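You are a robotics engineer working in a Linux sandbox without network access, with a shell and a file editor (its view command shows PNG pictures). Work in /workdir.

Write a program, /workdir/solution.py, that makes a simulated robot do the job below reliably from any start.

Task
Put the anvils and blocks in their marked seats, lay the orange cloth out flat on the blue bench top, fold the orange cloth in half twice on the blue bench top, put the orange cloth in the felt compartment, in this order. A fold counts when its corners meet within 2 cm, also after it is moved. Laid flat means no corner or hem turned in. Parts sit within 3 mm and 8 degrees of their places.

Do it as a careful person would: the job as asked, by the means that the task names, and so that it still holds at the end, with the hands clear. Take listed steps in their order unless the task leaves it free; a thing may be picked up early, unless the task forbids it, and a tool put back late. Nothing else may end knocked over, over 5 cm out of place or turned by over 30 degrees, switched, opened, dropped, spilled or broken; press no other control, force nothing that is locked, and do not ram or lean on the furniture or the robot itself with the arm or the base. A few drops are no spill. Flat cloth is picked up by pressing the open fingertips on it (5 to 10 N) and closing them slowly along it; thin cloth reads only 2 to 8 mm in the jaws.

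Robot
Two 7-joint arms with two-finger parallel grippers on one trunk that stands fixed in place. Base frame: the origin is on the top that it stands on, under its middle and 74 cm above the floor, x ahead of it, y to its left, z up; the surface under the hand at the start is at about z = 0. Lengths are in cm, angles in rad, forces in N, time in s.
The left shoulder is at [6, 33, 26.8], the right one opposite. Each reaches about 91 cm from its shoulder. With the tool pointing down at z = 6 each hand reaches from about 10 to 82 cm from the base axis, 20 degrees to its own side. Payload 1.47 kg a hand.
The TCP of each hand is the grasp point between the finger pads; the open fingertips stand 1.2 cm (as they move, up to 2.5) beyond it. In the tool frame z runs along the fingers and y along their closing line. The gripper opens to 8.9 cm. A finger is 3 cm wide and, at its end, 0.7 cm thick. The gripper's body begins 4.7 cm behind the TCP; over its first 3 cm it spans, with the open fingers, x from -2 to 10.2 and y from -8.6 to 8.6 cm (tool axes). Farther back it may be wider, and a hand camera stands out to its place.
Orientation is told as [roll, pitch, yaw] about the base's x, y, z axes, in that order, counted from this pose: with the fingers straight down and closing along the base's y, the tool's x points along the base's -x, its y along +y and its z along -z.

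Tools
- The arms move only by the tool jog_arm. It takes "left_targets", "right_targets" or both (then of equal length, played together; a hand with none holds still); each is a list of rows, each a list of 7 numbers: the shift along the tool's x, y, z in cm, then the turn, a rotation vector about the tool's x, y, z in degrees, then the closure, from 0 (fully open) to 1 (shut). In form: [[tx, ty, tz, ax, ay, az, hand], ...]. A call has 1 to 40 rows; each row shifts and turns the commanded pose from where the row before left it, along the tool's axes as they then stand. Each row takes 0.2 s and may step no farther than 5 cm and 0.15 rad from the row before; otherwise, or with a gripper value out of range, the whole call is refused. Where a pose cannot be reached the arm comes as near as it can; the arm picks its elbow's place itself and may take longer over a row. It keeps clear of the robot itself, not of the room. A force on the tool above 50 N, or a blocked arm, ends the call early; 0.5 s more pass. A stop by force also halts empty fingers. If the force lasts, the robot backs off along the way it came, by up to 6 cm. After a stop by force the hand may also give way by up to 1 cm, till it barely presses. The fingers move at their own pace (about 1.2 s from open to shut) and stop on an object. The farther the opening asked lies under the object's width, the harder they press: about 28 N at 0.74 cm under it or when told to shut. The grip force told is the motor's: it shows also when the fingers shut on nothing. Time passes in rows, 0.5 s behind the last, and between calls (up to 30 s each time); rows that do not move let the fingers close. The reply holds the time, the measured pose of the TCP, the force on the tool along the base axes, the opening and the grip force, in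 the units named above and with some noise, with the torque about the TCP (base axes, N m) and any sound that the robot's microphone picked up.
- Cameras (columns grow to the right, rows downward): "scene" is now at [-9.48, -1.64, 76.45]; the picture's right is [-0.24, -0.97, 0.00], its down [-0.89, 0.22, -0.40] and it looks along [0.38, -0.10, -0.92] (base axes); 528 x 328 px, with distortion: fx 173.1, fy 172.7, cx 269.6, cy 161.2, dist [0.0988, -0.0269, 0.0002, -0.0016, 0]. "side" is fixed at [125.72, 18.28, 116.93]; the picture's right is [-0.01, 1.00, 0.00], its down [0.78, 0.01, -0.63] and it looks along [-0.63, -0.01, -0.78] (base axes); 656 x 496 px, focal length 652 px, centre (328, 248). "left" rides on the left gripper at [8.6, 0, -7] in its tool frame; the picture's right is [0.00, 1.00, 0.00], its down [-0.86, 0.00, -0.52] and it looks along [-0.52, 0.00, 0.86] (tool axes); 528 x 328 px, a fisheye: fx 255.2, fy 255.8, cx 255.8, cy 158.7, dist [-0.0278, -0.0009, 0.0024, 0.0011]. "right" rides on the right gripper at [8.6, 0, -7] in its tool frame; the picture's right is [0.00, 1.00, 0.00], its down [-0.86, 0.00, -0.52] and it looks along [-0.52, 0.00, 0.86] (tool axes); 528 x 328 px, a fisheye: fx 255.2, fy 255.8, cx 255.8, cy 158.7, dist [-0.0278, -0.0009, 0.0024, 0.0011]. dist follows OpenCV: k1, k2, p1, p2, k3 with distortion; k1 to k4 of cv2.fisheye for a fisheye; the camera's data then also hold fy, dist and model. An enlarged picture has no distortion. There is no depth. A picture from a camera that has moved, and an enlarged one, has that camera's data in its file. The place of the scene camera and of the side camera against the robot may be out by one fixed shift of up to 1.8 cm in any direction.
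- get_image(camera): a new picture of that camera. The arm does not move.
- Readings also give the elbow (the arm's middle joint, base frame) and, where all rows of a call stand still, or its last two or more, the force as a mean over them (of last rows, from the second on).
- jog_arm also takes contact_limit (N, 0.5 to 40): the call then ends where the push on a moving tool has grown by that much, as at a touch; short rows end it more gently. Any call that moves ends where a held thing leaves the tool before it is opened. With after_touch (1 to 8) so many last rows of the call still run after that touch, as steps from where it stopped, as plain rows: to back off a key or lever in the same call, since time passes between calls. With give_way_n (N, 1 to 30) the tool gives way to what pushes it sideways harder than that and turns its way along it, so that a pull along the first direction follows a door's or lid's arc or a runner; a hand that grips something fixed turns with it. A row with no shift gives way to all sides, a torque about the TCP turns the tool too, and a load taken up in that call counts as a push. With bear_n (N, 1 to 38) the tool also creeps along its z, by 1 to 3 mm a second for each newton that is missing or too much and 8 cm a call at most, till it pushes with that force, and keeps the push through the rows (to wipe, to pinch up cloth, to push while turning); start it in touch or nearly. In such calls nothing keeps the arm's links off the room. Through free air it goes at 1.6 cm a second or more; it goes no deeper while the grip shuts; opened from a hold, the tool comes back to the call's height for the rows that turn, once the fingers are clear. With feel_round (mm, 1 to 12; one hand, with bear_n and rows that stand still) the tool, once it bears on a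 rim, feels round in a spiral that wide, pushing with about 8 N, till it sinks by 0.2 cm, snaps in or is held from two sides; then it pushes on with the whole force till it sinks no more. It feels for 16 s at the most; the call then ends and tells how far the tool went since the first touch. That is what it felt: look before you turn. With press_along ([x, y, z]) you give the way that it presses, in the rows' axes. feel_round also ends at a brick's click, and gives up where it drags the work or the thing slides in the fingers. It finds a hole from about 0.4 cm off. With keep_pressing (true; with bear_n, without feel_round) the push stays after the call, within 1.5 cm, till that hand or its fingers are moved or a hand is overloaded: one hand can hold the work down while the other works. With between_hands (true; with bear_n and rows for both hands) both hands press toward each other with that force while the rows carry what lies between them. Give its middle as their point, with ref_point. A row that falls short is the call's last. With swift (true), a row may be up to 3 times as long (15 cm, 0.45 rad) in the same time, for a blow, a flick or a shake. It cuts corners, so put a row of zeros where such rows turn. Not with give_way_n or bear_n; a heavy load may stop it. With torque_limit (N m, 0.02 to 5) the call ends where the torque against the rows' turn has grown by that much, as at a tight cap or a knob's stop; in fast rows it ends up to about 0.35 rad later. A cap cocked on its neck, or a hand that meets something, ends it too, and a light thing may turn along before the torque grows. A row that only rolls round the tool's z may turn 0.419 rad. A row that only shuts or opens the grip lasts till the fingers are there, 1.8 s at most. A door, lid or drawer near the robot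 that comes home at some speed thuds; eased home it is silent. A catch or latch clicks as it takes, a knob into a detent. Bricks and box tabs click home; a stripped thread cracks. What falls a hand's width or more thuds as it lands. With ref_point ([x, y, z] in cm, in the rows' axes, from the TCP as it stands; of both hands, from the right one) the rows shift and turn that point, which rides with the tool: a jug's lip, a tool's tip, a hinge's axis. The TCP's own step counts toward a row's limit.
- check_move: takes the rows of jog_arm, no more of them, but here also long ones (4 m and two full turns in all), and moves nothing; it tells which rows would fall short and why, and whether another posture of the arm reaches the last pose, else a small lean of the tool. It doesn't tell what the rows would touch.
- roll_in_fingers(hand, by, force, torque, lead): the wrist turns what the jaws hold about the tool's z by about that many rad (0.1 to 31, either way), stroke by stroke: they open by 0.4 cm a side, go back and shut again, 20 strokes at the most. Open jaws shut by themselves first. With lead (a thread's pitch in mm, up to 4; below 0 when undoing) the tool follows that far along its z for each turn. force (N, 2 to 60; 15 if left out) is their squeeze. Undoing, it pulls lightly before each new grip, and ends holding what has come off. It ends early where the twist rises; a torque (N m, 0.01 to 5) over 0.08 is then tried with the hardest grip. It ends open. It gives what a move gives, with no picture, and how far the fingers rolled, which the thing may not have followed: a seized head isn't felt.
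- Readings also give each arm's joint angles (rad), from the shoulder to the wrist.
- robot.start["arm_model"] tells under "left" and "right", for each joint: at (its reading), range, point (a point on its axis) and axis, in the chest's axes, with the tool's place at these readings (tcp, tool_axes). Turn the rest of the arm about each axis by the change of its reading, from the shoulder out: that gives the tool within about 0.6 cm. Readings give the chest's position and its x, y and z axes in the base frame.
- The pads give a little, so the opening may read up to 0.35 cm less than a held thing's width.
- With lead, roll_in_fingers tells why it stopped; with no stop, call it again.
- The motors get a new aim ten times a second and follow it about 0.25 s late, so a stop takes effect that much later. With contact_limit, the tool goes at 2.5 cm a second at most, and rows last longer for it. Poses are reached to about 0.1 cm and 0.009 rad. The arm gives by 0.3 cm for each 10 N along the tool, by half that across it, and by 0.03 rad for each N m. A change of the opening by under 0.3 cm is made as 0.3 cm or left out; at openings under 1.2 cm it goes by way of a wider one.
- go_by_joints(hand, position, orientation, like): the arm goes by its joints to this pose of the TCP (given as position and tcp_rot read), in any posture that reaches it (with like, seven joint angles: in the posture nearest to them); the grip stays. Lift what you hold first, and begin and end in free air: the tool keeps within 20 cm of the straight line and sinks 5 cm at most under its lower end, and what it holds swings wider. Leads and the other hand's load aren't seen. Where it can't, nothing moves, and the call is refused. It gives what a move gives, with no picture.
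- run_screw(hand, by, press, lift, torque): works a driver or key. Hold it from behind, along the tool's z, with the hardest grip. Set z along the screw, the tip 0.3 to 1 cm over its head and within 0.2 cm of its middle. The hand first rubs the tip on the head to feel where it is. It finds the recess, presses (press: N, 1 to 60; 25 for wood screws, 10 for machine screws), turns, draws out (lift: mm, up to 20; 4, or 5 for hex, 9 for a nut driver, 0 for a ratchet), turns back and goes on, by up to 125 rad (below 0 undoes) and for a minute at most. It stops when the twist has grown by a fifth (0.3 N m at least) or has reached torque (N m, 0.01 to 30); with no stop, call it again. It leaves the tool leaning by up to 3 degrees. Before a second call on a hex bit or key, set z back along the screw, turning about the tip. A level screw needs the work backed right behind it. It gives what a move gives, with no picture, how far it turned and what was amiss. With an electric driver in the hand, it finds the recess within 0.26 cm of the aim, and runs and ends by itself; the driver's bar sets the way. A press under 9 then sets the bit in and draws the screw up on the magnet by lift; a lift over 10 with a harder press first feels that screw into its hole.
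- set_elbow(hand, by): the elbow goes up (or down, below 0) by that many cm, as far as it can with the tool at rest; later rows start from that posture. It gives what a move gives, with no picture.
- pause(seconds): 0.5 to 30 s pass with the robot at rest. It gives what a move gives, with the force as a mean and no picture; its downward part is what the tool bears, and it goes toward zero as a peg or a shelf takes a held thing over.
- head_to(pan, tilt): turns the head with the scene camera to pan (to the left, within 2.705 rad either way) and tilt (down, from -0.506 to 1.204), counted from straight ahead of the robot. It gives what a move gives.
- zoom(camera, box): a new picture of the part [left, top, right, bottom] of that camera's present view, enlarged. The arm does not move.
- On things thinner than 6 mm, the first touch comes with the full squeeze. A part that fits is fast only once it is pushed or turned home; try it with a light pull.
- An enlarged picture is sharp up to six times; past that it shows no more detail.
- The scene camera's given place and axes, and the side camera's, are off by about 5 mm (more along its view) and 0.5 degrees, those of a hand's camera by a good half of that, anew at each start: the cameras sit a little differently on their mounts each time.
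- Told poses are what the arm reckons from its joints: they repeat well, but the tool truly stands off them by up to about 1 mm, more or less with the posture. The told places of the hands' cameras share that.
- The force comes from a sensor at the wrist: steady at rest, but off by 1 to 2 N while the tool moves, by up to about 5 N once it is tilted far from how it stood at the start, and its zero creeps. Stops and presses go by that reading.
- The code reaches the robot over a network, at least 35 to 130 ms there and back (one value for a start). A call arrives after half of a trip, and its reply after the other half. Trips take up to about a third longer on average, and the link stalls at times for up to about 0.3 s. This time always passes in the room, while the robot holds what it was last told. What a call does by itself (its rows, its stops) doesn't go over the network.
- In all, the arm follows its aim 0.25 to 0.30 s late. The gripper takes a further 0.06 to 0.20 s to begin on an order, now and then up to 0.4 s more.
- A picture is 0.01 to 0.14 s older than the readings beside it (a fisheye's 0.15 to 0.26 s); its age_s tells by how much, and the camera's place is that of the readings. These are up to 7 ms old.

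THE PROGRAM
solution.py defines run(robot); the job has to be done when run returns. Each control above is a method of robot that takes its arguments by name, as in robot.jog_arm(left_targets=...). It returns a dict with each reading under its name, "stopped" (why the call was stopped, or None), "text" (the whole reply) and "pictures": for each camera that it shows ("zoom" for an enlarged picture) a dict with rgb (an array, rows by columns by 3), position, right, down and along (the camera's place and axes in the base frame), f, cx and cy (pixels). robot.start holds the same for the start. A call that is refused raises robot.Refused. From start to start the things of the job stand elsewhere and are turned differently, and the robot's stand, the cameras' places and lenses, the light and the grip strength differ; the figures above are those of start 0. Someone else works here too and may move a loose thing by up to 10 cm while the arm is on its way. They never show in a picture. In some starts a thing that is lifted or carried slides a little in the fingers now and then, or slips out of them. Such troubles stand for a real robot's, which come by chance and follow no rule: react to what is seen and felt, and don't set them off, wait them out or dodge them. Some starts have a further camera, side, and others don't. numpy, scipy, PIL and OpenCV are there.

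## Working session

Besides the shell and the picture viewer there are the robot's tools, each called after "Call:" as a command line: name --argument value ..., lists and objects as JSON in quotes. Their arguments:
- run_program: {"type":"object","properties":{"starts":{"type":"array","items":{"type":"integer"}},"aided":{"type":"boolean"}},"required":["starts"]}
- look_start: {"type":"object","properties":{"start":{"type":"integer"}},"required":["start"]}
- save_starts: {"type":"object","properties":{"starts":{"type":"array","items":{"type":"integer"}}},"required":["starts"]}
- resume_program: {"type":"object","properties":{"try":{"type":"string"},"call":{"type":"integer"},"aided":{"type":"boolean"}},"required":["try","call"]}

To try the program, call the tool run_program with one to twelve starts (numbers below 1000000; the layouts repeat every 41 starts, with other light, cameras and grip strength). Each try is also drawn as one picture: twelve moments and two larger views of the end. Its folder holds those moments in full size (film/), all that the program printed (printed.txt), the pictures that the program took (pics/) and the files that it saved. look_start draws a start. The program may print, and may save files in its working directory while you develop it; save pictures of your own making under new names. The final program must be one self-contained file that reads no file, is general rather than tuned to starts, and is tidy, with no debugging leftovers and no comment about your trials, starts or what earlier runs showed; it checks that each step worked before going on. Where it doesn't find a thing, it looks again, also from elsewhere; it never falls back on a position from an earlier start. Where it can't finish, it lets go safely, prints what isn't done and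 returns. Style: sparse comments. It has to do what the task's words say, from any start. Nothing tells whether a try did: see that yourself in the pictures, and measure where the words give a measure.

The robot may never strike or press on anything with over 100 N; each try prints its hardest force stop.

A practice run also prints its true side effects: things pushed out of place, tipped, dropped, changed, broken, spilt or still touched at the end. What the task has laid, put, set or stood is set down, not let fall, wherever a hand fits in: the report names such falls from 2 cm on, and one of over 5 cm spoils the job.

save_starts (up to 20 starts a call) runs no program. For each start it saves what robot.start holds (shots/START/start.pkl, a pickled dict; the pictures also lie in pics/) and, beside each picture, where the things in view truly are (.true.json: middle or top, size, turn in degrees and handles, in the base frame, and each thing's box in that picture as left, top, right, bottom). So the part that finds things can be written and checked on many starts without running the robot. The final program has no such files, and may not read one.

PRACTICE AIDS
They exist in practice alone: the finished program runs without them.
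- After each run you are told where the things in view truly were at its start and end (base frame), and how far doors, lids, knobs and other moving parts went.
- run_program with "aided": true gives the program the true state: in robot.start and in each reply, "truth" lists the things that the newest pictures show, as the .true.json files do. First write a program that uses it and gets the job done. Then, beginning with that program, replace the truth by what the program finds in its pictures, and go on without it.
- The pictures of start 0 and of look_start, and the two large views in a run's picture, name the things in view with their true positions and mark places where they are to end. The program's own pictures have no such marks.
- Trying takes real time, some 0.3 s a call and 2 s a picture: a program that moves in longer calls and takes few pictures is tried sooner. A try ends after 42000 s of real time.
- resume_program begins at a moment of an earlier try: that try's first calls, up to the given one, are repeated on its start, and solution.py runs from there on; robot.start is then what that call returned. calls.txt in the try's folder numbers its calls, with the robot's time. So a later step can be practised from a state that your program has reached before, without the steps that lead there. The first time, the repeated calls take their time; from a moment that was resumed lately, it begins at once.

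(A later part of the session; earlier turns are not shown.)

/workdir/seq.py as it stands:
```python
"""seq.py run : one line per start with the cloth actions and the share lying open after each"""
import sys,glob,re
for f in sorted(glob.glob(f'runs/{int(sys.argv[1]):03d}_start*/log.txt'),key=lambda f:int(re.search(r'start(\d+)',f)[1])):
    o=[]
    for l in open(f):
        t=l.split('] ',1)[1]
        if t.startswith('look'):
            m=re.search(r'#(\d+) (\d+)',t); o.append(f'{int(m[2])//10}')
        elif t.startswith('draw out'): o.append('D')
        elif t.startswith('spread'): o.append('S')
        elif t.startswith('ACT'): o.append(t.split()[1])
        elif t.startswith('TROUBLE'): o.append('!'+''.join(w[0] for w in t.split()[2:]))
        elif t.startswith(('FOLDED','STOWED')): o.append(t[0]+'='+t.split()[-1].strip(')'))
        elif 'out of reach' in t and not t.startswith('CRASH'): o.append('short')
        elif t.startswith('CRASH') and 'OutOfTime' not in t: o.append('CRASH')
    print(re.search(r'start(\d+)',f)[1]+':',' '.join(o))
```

Call:
run_program --starts '[6,47,88,13,54,95,20,61,102,22,63,104]' --aided true

```text
start 6: the program ran to its end; ended at 419 s after 176 calls; force stops 0; side effects: anvil cloth is still touched; picture: runs/033_start6/film.png
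truly, at the start (base frame, cm): flat anvil middle [48.7, -9.9, 3.0], turned 65.0 degrees; vee anvil middle [38.0, -16.8, 3.5], turned 45.0 degrees; steel hardness block middle [33.4, -21.4, 2.1], turned 45.0 degrees; brass hardness block middle [42.6, -12.2, 2.1], turned 45.0 degrees; orange cloth middle [61.1, 23.1, 2.3], its own corners [[53.0, 24.2, 3.0], [61.9, 31.8, 2.1], [61.1, 28.2, 5.4], [57.2, 14.4, 0.1]], 22% lying open; blue bench top top [31.8, 15.6, 0.0], turned 45.0 degrees; felt compartment top [25.6, 0.5, 1.8], turned 45.0 degrees; anvil case middle [27.6, -1.5, 2.7], turned 45.0 degrees; anvil case work board middle [30.0, -3.9, 1.7], turned 45.0 degrees
truly, at the end (base frame, cm): flat anvil middle [48.7, -9.9, 3.0], turned 65.0 degrees; vee anvil middle [38.0, -16.8, 3.5], turned 45.0 degrees; steel hardness block middle [33.4, -21.4, 2.1], turned 45.0 degrees; brass hardness block middle [42.6, -12.2, 2.1], turned 45.0 degrees; orange cloth middle [50.2, 31.7, 0.7], its own corners [[55.7, 46.2, 0.1], [60.0, 28.6, 1.2], [51.5, 15.0, 1.6], [50.8, 34.0, 0.1]], 40% lying open; blue bench top top [31.8, 15.6, 0.0], turned 45.0 degrees; felt compartment top [25.6, 0.5, 1.8], turned 45.0 degrees; anvil case work board middle [30.0, -3.9, 1.7], turned 45.0 degrees; anvil case middle [27.6, -1.5, 2.7], turned 45.0 degrees

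start 47: the program ran to its end; ended at 410 s after 172 calls; force stops 0; side effects: anvil cloth is still touched; picture: runs/033_start47/film.png
truly, at the start (base frame, cm): flat anvil middle [48.7, -9.9, 3.0], turned 65.0 degrees; vee anvil middle [38.0, -16.8, 3.5], turned 45.0 degrees; steel hardness block middle [33.4, -21.4, 2.1], turned 45.0 degrees; brass hardness block middle [42.6, -12.2, 2.1], turned 45.0 degrees; orange cloth middle [61.1, 23.1, 2.3], its own corners [[53.0, 24.2, 3.0], [61.9, 31.8, 2.1], [61.1, 28.2, 5.4], [57.2, 14.4, 0.1]], 22% lying open; blue bench top top [31.8, 15.6, 0.0], turned 45.0 degrees; felt compartment top [25.6, 0.5, 1.8], turned 45.0 degrees; anvil case middle [27.6, -1.5, 2.7], turned 45.0 degrees; anvil case work board middle [30.0, -3.9, 1.7], turned 45.0 degrees
truly, at the end (base frame, cm): flat anvil middle [48.7, -9.9, 3.0], turned 65.0 degrees; vee anvil middle [38.0, -16.8, 3.5], turned 45.0 degrees; steel hardness block middle [33.4, -21.4, 2.1], turned 45.0 degrees; brass hardness block middle [42.6, -12.2, 2.1], turned 45.0 degrees; orange cloth middle [51.0, 22.2, 0.3], its own corners [[51.9, 11.8, 0.9], [51.7, 11.7, 0.1], [51.4, 11.8, 0.2], [52.0, 12.3, 0.1]], 26% lying open; blue bench top top [31.8, 15.6, 0.0], turned 45.0 degrees; felt compartment top [25.6, 0.5, 1.8], turned 45.0 degrees; anvil case middle [27.6, -1.5, 2.7], turned 45.0 degrees; anvil case work board middle [30.0, -3.9, 1.7], turned 45.0 degrees

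start 88: the program ran to its end; ended at 407 s after 169 calls; force stops 0; side effects: anvil cloth is still touched; picture: runs/033_start88/film.png
truly, at the start (base frame, cm): flat anvil middle [48.7, -9.9, 3.0], turned 65.0 degrees; vee anvil middle [38.0, -16.8, 3.5], turned 45.0 degrees; steel hardness block middle [33.4, -21.4, 2.1], turned 45.0 degrees; brass hardness block middle [42.6, -12.2, 2.1], turned 45.0 degrees; orange cloth middle [61.1, 23.1, 2.3], its own corners [[53.0, 24.2, 3.0], [61.9, 31.8, 2.1], [61.1, 28.2, 5.4], [57.2, 14.4, 0.1]], 22% lying open; blue bench top top [31.8, 15.6, 0.0], turned 45.0 degrees; felt compartment top [25.6, 0.5, 1.8], turned 45.0 degrees; anvil case middle [27.6, -1.5, 2.7], turned 45.0 degrees; anvil case work board middle [30.0, -3.9, 1.7], turned 45.0 degrees
truly, at the end (base frame, cm): flat anvil middle [48.7, -9.9, 3.0], turned 65.0 degrees; vee anvil middle [38.0, -16.8, 3.5], turned 45.0 degrees; steel hardness block middle [33.4, -21.4, 2.1], turned 45.0 degrees; brass hardness block middle [42.6, -12.2, 2.1], turned 45.0 degrees; orange cloth middle [14.5, 0.1, 13.2], its own corners [[16.4, 0.3, 23.8], [15.7, 0.4, 22.2], [16.3, -0.5, 23.2], [15.3, 0.9, 21.0]], 10% lying open; blue bench top top [31.8, 15.6, 0.0], turned 45.0 degrees; felt compartment top [25.6, 0.5, 1.8], turned 45.0 degrees; anvil case middle [27.6, -1.5, 2.7], turned 45.0 degrees; anvil case work board middle [30.0, -3.9, 1.7], turned 45.0 degrees

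start 13: the program ran to its end; ended at 422 s after 175 calls; force stops 0; side effects: anvil cloth is still touched; picture: runs/033_start13/film.png
truly, at the start (base frame, cm): flat anvil middle [52.7, -8.3, 1.8], turned -35.0 degrees; vee anvil middle [37.6, -21.6, 3.3], turned -105.0 degrees; steel hardness block middle [30.8, -25.4, 1.6], turned -67.0 degrees; brass hardness block middle [44.5, -13.4, 2.1], turned 139.0 degrees; orange cloth middle [53.4, 25.9, 2.2], its own corners [[46.0, 26.8, 1.1], [56.4, 34.9, 1.1], [52.7, 29.6, 6.4], [51.9, 15.5, 0.1]], 24% lying open; blue bench top top [31.8, 15.6, 0.0], turned 45.0 degrees; felt compartment top [25.6, 0.5, 1.8], turned 45.0 degrees; anvil case middle [27.6, -1.5, 2.7], turned 45.0 degrees; anvil case work board middle [30.1, -3.9, 1.7], turned 45.0 degrees
truly, at the end (base frame, cm): flat anvil middle [52.7, -8.3, 1.8], turned -35.0 degrees; vee anvil middle [37.6, -21.6, 3.3], turned -105.0 degrees; steel hardness block middle [30.8, -25.4, 1.6], turned -67.0 degrees; brass hardness block middle [44.5, -13.4, 2.1], turned 139.0 degrees; orange cloth middle [61.3, 9.4, 20.4], its own corners [[68.5, 21.4, 31.8], [68.6, 21.2, 5.9], [51.8, -2.1, 7.2], [52.6, 0.3, 30.6]], 14% lying open; blue bench top top [31.8, 15.6, 0.0], turned 45.0 degrees; felt compartment top [25.6, 0.5, 1.8], turned 45.0 degrees; anvil case middle [27.6, -1.5, 2.7], turned 45.0 degrees; anvil case work board middle [30.1, -3.9, 1.7], turned 45.0 degrees

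start 54: the program ran to its end; ended at 398 s after 163 calls; force stops 0; side effects: anvil cloth is still touched; picture: runs/033_start54/film.png
truly, at the start (base frame, cm): flat anvil middle [52.7, -8.3, 1.8], turned -35.0 degrees; vee anvil middle [37.6, -21.6, 3.3], turned -105.0 degrees; steel hardness block middle [30.8, -25.4, 1.6], turned -67.0 degrees; brass hardness block middle [44.5, -13.4, 2.1], turned 139.0 degrees; orange cloth middle [53.4, 25.9, 2.2], its own corners [[46.0, 26.8, 1.1], [56.4, 34.9, 1.1], [52.7, 29.6, 6.4], [51.9, 15.5, 0.1]], 24% lying open; blue bench top top [31.8, 15.6, 0.0], turned 45.0 degrees; felt compartment top [25.6, 0.5, 1.8], turned 45.0 degrees; anvil case middle [27.6, -1.5, 2.7], turned 45.0 degrees; anvil case work board middle [30.1, -3.9, 1.7], turned 45.0 degrees
truly, at the end (base frame, cm): flat anvil middle [52.7, -8.3, 1.8], turned -35.0 degrees; vee anvil middle [37.6, -21.6, 3.3], turned -105.0 degrees; steel hardness block middle [30.8, -25.4, 1.6], turned -67.0 degrees; brass hardness block middle [44.5, -13.4, 2.1], turned 139.0 degrees; orange cloth middle [47.3, 38.0, 1.2], its own corners [[48.7, 33.0, 0.2], [56.9, 47.1, 1.9], [57.5, 44.1, 0.1], [47.5, 29.0, 0.1]], 31% lying open; blue bench top top [31.8, 15.6, 0.0], turned 45.0 degrees; felt compartment top [25.6, 0.5, 1.8], turned 45.0 degrees; anvil case middle [27.6, -1.5, 2.7], turned 45.0 degrees; anvil case work board middle [30.1, -3.9, 1.7], turned 45.0 degrees

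start 95: the program ran to its end; ended at 418 s after 174 calls; force stops 0; side effects: anvil cloth is still touched; picture: runs/033_start95/film.png
truly, at the start (base frame, cm): flat anvil middle [52.7, -8.3, 1.8], turned -35.0 degrees; vee anvil middle [37.6, -21.6, 3.3], turned -105.0 degrees; steel hardness block middle [30.8, -25.4, 1.6], turned -67.0 degrees; brass hardness block middle [44.5, -13.4, 2.1], turned 139.0 degrees; orange cloth middle [53.4, 25.9, 2.2], its own corners [[46.0, 26.8, 1.1], [56.4, 34.9, 1.1], [52.7, 29.6, 6.4], [51.9, 15.5, 0.1]], 24% lying open; blue bench top top [31.8, 15.6, 0.0], turned 45.0 degrees; felt compartment top [25.6, 0.5, 1.8], turned 45.0 degrees; anvil case middle [27.6, -1.5, 2.7], turned 45.0 degrees; anvil case work board middle [30.1, -3.9, 1.7], turned 45.0 degrees
truly, at the end (base frame, cm): flat anvil middle [52.7, -8.3, 1.8], turned -35.0 degrees; vee anvil middle [37.6, -21.6, 3.3], turned -105.0 degrees; steel hardness block middle [30.8, -25.4, 1.6], turned -67.0 degrees; brass hardness block middle [44.5, -13.4, 2.1], turned 139.0 degrees; orange cloth middle [66.0, 5.9, 0.4], its own corners [[66.4, -4.3, 0.9], [68.1, -4.5, 1.1], [66.3, -4.2, 0.9], [68.5, -3.0, 0.6]], 26% lying open; blue bench top top [31.8, 15.6, 0.0], turned 45.0 degrees; felt compartment top [25.6, 0.5, 1.8], turned 45.0 degrees; bridge pillar middle [51.9, 21.2, -16.7], turned 45.0 degrees; fixture dowel middle [48.4, 17.7, -17.9], turned 45.0 degrees; fixture dowel middle [45.2, 14.5, -17.9], turned 45.0 degrees; black thumb nut middle [55.6, 24.9, -18.6], turned 45.0 degrees; steel roller middle [41.7, 19.4, -17.4], turned 45.0 degrees; anvil case work board middle [30.1, -3.9, 1.7], turned 45.0 degrees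; anvil case middle [27.6, -1.5, 2.7], turned 45.0 degrees; roller cradle middle [36.3, 14.8, -18.2], turned 45.0 degrees; small dial indicator middle [45.8, 34.2, -15.0], turned 45.0 degrees

start 20: the program ran to its end; ended at 446 s after 174 calls; force stops 0; side effects: anvil cloth is still touched; picture: runs/033_start20/film.png
truly, at the start (base frame, cm): flat anvil middle [52.4, -8.6, 1.8], turned 168.0 degrees; vee anvil middle [39.7, -19.1, 3.4], turned -10.0 degrees; steel hardness block middle [35.1, -26.5, 1.6], turned 167.0 degrees; brass hardness block middle [42.6, -12.2, 2.1], turned 45.0 degrees; orange cloth middle [54.9, 24.3, 1.9], its own corners [[48.7, 21.3, 2.5], [54.1, 32.1, 0.1], [56.1, 32.3, 0.5], [52.5, 14.4, 0.1]], 27% lying open; blue bench top top [31.8, 15.6, 0.0], turned 45.0 degrees; felt compartment top [25.6, 0.5, 1.8], turned 45.0 degrees; anvil case middle [27.6, -1.5, 2.7], turned 45.0 degrees; anvil case work board middle [30.1, -3.9, 1.7], turned 45.0 degrees
truly, at the end (base frame, cm): flat anvil middle [52.4, -8.6, 1.8], turned 168.0 degrees; vee anvil middle [39.7, -19.1, 3.4], turned -10.0 degrees; steel hardness block middle [35.1, -26.5, 1.6], turned 167.0 degrees; brass hardness block middle [42.6, -12.2, 2.1], turned 45.0 degrees; orange cloth middle [50.4, 31.1, 0.9], its own corners [[57.3, 44.2, 0.1], [51.7, 28.1, 0.1], [51.8, 11.8, 0.0], [47.0, 28.9, 0.1]], 41% lying open; blue bench top top [31.8, 15.6, 0.0], turned 45.0 degrees; felt compartment top [25.6, 0.5, 1.8], turned 45.0 degrees; anvil case work board middle [30.1, -3.9, 1.7], turned 45.0 degrees; anvil case middle [27.6, -1.5, 2.7], turned 45.0 degrees

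start 61: the program ran to its end; ended at 409 s after 174 calls; force stops 0; side effects: anvil cloth is still touched; picture: runs/033_start61/film.png
truly, at the start (base frame, cm): flat anvil middle [52.4, -8.6, 1.8], turned 168.0 degrees; vee anvil middle [39.7, -19.1, 3.4], turned -10.0 degrees; steel hardness block middle [35.1, -26.5, 1.6], turned 167.0 degrees; brass hardness block middle [42.6, -12.2, 2.1], turned 45.0 degrees; orange cloth middle [54.9, 24.3, 1.9], its own corners [[48.7, 21.3, 2.5], [54.1, 32.1, 0.1], [56.1, 32.3, 0.5], [52.5, 14.4, 0.1]], 27% lying open; blue bench top top [31.8, 15.6, 0.0], turned 45.0 degrees; felt compartment top [25.6, 0.5, 1.8], turned 45.0 degrees; anvil case middle [27.6, -1.5, 2.7], turned 45.0 degrees; anvil case work board middle [30.1, -3.9, 1.7], turned 45.0 degrees
truly, at the end (base frame, cm): flat anvil middle [52.4, -8.6, 1.8], turned 168.0 degrees; vee anvil middle [39.7, -19.1, 3.4], turned -10.0 degrees; steel hardness block middle [35.1, -26.5, 1.6], turned 167.0 degrees; brass hardness block middle [42.6, -12.2, 2.1], turned 45.0 degrees; orange cloth middle [64.5, 8.2, 22.4], its own corners [[73.4, 17.2, 6.7], [52.7, -0.2, 14.1], [55.8, -0.9, 22.9], [75.5, 21.0, 27.9]], 11% lying open; blue bench top top [31.8, 15.6, 0.0], turned 45.0 degrees; felt compartment top [25.6, 0.5, 1.8], turned 45.0 degrees; anvil case middle [27.6, -1.5, 2.7], turned 45.0 degrees; anvil case work board middle [30.1, -3.9, 1.7], turned 45.0 degrees

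start 102: the program ran to its end; ended at 399 s after 172 calls; force stops 0; side effects: anvil cloth is still touched; picture: runs/033_start102/film.png
truly, at the start (base frame, cm): flat anvil middle [52.4, -8.6, 1.8], turned 168.0 degrees; vee anvil middle [39.7, -19.1, 3.4], turned -10.0 degrees; steel hardness block middle [35.1, -26.5, 1.6], turned 167.0 degrees; brass hardness block middle [42.6, -12.2, 2.1], turned 45.0 degrees; orange cloth middle [54.9, 24.3, 1.9], its own corners [[48.7, 21.3, 2.5], [54.1, 32.1, 0.1], [56.1, 32.3, 0.5], [52.5, 14.4, 0.1]], 27% lying open; blue bench top top [31.8, 15.6, 0.0], turned 45.0 degrees; felt compartment top [25.6, 0.5, 1.8], turned 45.0 degrees; anvil case middle [27.6, -1.5, 2.7], turned 45.0 degrees; anvil case work board middle [30.1, -3.9, 1.7], turned 45.0 degrees
truly, at the end (base frame, cm): flat anvil middle [52.4, -8.6, 1.8], turned 168.0 degrees; vee anvil middle [39.7, -19.1, 3.4], turned -10.0 degrees; steel hardness block middle [35.1, -26.5, 1.6], turned 167.0 degrees; brass hardness block middle [42.6, -12.2, 2.1], turned 45.0 degrees; orange cloth middle [45.6, 26.9, 4.3], its own corners [[30.7, 19.9, 10.9], [44.1, 6.8, 0.1], [66.0, 28.7, 0.1], [52.4, 41.8, 10.6]], 64% lying open; blue bench top top [31.8, 15.6, 0.0], turned 45.0 degrees; felt compartment top [25.6, 0.5, 1.8], turned 45.0 degrees; anvil case middle [27.6, -1.5, 2.7], turned 45.0 degrees; anvil case work board middle [30.1, -3.9, 1.7], turned 45.0 degrees

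start 22: the program ran to its end; ended at 428 s after 182 calls; force stops 0; side effects: none; picture: runs/033_start22/film.png
truly, at the start (base frame, cm): flat anvil middle [45.7, -16.2, 1.6], turned 62.0 degrees; vee anvil middle [30.9, -23.8, 3.5], turned 45.0 degrees; steel hardness block middle [26.2, -29.5, 2.1], turned 12.0 degrees; brass hardness block middle [38.8, -20.4, 2.1], turned 39.0 degrees; orange cloth middle [51.7, 15.5, 2.2], its own corners [[44.2, 17.2, 0.4], [56.2, 23.8, 1.3], [50.1, 22.5, 4.5], [49.0, 7.4, 0.1]], 23% lying open; blue bench top top [24.7, 8.5, 0.0], turned 45.0 degrees; felt compartment top [18.6, -6.5, 1.8], turned 45.0 degrees; anvil case middle [20.6, -8.6, 2.7], turned 45.0 degrees; anvil case work board middle [23.0, -11.0, 1.7], turned 45.0 degrees
truly, at the end (base frame, cm): flat anvil middle [45.7, -16.2, 1.6], turned 62.0 degrees; vee anvil middle [30.9, -23.8, 3.5], turned 45.0 degrees; steel hardness block middle [26.2, -29.5, 2.1], turned 12.0 degrees; brass hardness block middle [38.8, -20.4, 2.1], turned 39.0 degrees; orange cloth middle [55.4, 23.8, 0.5], its own corners [[35.0, 24.5, 0.1], [57.1, 4.0, 0.1], [60.0, 18.1, 0.1], [56.0, 42.6, 0.2]], 75% lying open; blue bench top top [24.7, 8.5, 0.0], turned 45.0 degrees; felt compartment top [18.6, -6.5, 1.8], turned 45.0 degrees; anvil case work board middle [23.0, -11.0, 1.7], turned 45.0 degrees; anvil case middle [20.6, -8.6, 2.7], turned 45.0 degrees

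start 63: the program ran to its end; ended at 407 s after 173 calls; force stops 0; side effects: anvil cloth is still touched; picture: runs/033_start63/film.png
truly, at the start (base frame, cm): flat anvil middle [45.7, -16.2, 1.6], turned 62.0 degrees; vee anvil middle [30.9, -23.8, 3.5], turned 45.0 degrees; steel hardness block middle [26.2, -29.5, 2.1], turned 12.0 degrees; brass hardness block middle [38.8, -20.4, 2.1], turned 39.0 degrees; orange cloth middle [51.7, 15.5, 2.2], its own corners [[44.2, 17.2, 0.4], [56.2, 23.8, 1.3], [50.1, 22.5, 4.5], [49.0, 7.4, 0.1]], 23% lying open; blue bench top top [24.7, 8.5, 0.0], turned 45.0 degrees; felt compartment top [18.6, -6.5, 1.8], turned 45.0 degrees; anvil case middle [20.6, -8.6, 2.7], turned 45.0 degrees; anvil case work board middle [23.0, -11.0, 1.7], turned 45.0 degrees
truly, at the end (base frame, cm): flat anvil middle [45.7, -16.2, 1.6], turned 62.0 degrees; vee anvil middle [30.9, -23.8, 3.5], turned 45.0 degrees; steel hardness block middle [26.2, -29.5, 2.1], turned 12.0 degrees; brass hardness block middle [38.8, -20.4, 2.1], turned 39.0 degrees; orange cloth middle [65.5, 8.5, 1.0], its own corners [[65.5, 18.3, 1.1], [65.5, 14.0, 1.4], [65.5, 13.9, 0.1], [70.3, 8.6, 2.2]], 24% lying open; blue bench top top [24.7, 8.5, 0.0], turned 45.0 degrees; felt compartment top [18.6, -6.5, 1.8], turned 45.0 degrees; anvil case middle [20.6, -8.6, 2.7], turned 45.0 degrees; anvil case work board middle [23.0, -11.0, 1.7], turned 45.0 degrees

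start 104: the program ran to its end; ended at 412 s after 163 calls; force stops 0; side effects: anvil cloth is still touched; picture: runs/033_start104/film.png
truly, at the start (base frame, cm): flat anvil middle [45.7, -16.2, 1.6], turned 62.0 degrees; vee anvil middle [30.9, -23.8, 3.5], turned 45.0 degrees; steel hardness block middle [26.2, -29.5, 2.1], turned 12.0 degrees; brass hardness block middle [38.8, -20.4, 2.1], turned 39.0 degrees; orange cloth middle [51.7, 15.5, 2.2], its own corners [[44.2, 17.2, 0.4], [56.2, 23.8, 1.3], [50.1, 22.5, 4.5], [49.0, 7.4, 0.1]], 23% lying open; blue bench top top [24.7, 8.5, 0.0], turned 45.0 degrees; felt compartment top [18.6, -6.5, 1.8], turned 45.0 degrees; anvil case middle [20.6, -8.6, 2.7], turned 45.0 degrees; anvil case work board middle [23.0, -11.0, 1.7], turned 45.0 degrees
truly, at the end (base frame, cm): flat anvil middle [45.7, -16.2, 1.6], turned 62.0 degrees; vee anvil middle [30.9, -23.8, 3.5], turned 45.0 degrees; steel hardness block middle [26.2, -29.5, 2.1], turned 12.0 degrees; brass hardness block middle [38.8, -20.4, 2.1], turned 39.0 degrees; orange cloth middle [73.3, 19.3, 0.4], its own corners [[75.9, 3.0, 2.3], [74.6, 4.4, 1.5], [85.1, 31.4, 0.2], [84.7, 31.2, 0.3]], 48% lying open; blue bench top top [24.7, 8.5, 0.0], turned 45.0 degrees; felt compartment top [18.6, -6.5, 1.8], turned 45.0 degrees; cell spacer sleeve middle [35.3, 11.0, -30.1], turned 45.0 degrees
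```

```bash
cd /workdir; python seq.py 33 | cut -c1-420; for s in 6 47 88 13 54 95 20 61 102 22 63 104; do echo $s $(head -1 runs/033_start$s/log.txt | cut -d: -f3); grep -E "TROUBLE|clasped|square" runs/033_start$s/log.txt | sed 's/^\[\([0-9]*\) [0-9]*\]/\1/; s/\[.*//' | tr '\n' ';'; echo; done
```

```text
6: 21 D 29 R+ 42 R+ 76 He 97 f1 49 F=1.26 f2 49 F=1.14 25 F=2.28 st 25 F=2.06 26 F=1.83 S=1.83 DONE 28 D 43 R+ !fdnctc 46 R+
13: 22 D 25 D 64 R+e 95 i 95 f1 49 F=0.71 f2 49 F=0.73 24 F=2.04 st 24 F=2.02 25 F=1.55 S=1.55 DONE 27 D 44 R- 57 R+
20: 25 D 38 D 37 R- 72 R+ 92 i i 95 f1 49 F=1.35 f2 49 F=1.31 24 F=2.28 st 25 F=2.25 25 F=2.62 S=2.62 DONE 27 D 40 R-
22: 22 D 57 R+ 63 R+e 92 He 98 f1 49 F=1.14 f2 49 F=1.14 50 F=0.9 25 F=1.5 st 25 F=1.4 short short !cdngttf 25 D 60 R-
47: 21 D 35 R+ 95 95 H- 94 i 26 D 34 R+ 72 R- 92 He 96 i 95 f1 49 F=1.4 f2 49 F=1.42 25 F=1.03 st
54: 22 D 28 R+ 37 R- 61 R+e 97 f1 49 F=0.86 f2 49 F=0.77 24 F=2.02 st 24 F=2.0 24 F=1.62 S=1.62 DONE 26 D
61: 25 D 38 R- 64 R+e 97 f1 49 F=1.14 f2 49 F=1.03 25 F=1.32 st 25 F=1.33 short !cdngttf 18 D 53 R- 58 R+ 80 He
63: 22 D 29 D 30 R- 32 R+ 59 R- 86 He 95 f1 50 F=0.87 f2 50 F=0.95 24 F=2.2 st 25 F=2.31 short short !cdngttf 25 D
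88: 21 D 36 R- 57 R+ 83 H- 93 He 87 He 96 f1 49 F=1.59 f2 49 F=1.54 25 F=2.15 st 25 F=1.89
95: 22 D 29 D 36 R- 54 R+ 81 H- 91 i i 92 He 96 f1 49 F=2.88 f2 49 F=2.41 re 25 F=2.97 st 25 F=2.86
102: 25 D 35 R+ 36 R- 70 R+e 96 f1 49 F=1.01 f2 49 F=1.11 re re re short !cfewnls 31 R- 46 R- 92 He 97 f1
104: 23 D 29 R+ 32 D 37 R+ 57 R+ 72 R- 63 R+e 77 He 93 i 95 f1 49 F=0.73 f2 49 F=0.41
6 2.5}
189 square: 0.00 0.91;248 clasped: 0.23 ;266 square: -0.18 0.77;319 clasped: 0.31 ;406 TROUBLE: the fingers did not catch the cloth;
47 2.5}
306 square: -0.15 0.96;366 clasped: 0.25 ;384 square: 0.28 -0.13;
88 2.5}
252 square: 0.35 1.67;313 clasped: 0.19 ;332 square: 0.39 0.12;392 clasped: 0.31 ;
13 2.5}
177 square: -0.38 -1.36;233 clasped: 0.23 ;251 square: 0.21 0.64;307 clasped: 0.32 ;
54 2.5}
195 square: 0.08 0.06;256 clasped: 0.25 ;274 square: -0.07 0.05;335 clasped: 0.33 ;
95 2.5}
276 square: -0.81 0.78;331 clasped: 0.20 ;359 square: 0.04 -0.15;
20 2.5}
227 square: -0.01 0.66;289 clasped: 0.25 ;307 square: -0.13 -0.85;367 clasped: 0.32 ;
61 2.5}
159 square: -0.17 -0.51;216 clasped: 0.20 ;234 square: -0.01 0.57;289 clasped: 0.32 ;301 TROUBLE: the cloth did not get to the felt;
102 2.5}
184 square: 0.37 -0.91;245 clasped: 0.27 ;285 TROUBLE: the cloth's free end would not lie straight;
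22 0}
191 square: 0.10 0.12;244 clasped: 0.68 ;284 clasped: 0.24 ;302 square: 0.14 -0.38;360 clasped: 0.33 ;367 TROUBLE: the cloth did not get to the felt;
63 2.5}
249 square: -0.25 1.46;308 clasped: 0.24 ;326 square: -0.14 0.21;384 clasped: 0.32 ;391 TROUBLE: the cloth did not get to the felt;
104 2.5}
344 square: -0.28 1.48;403 clasped: 0.24 ;
```

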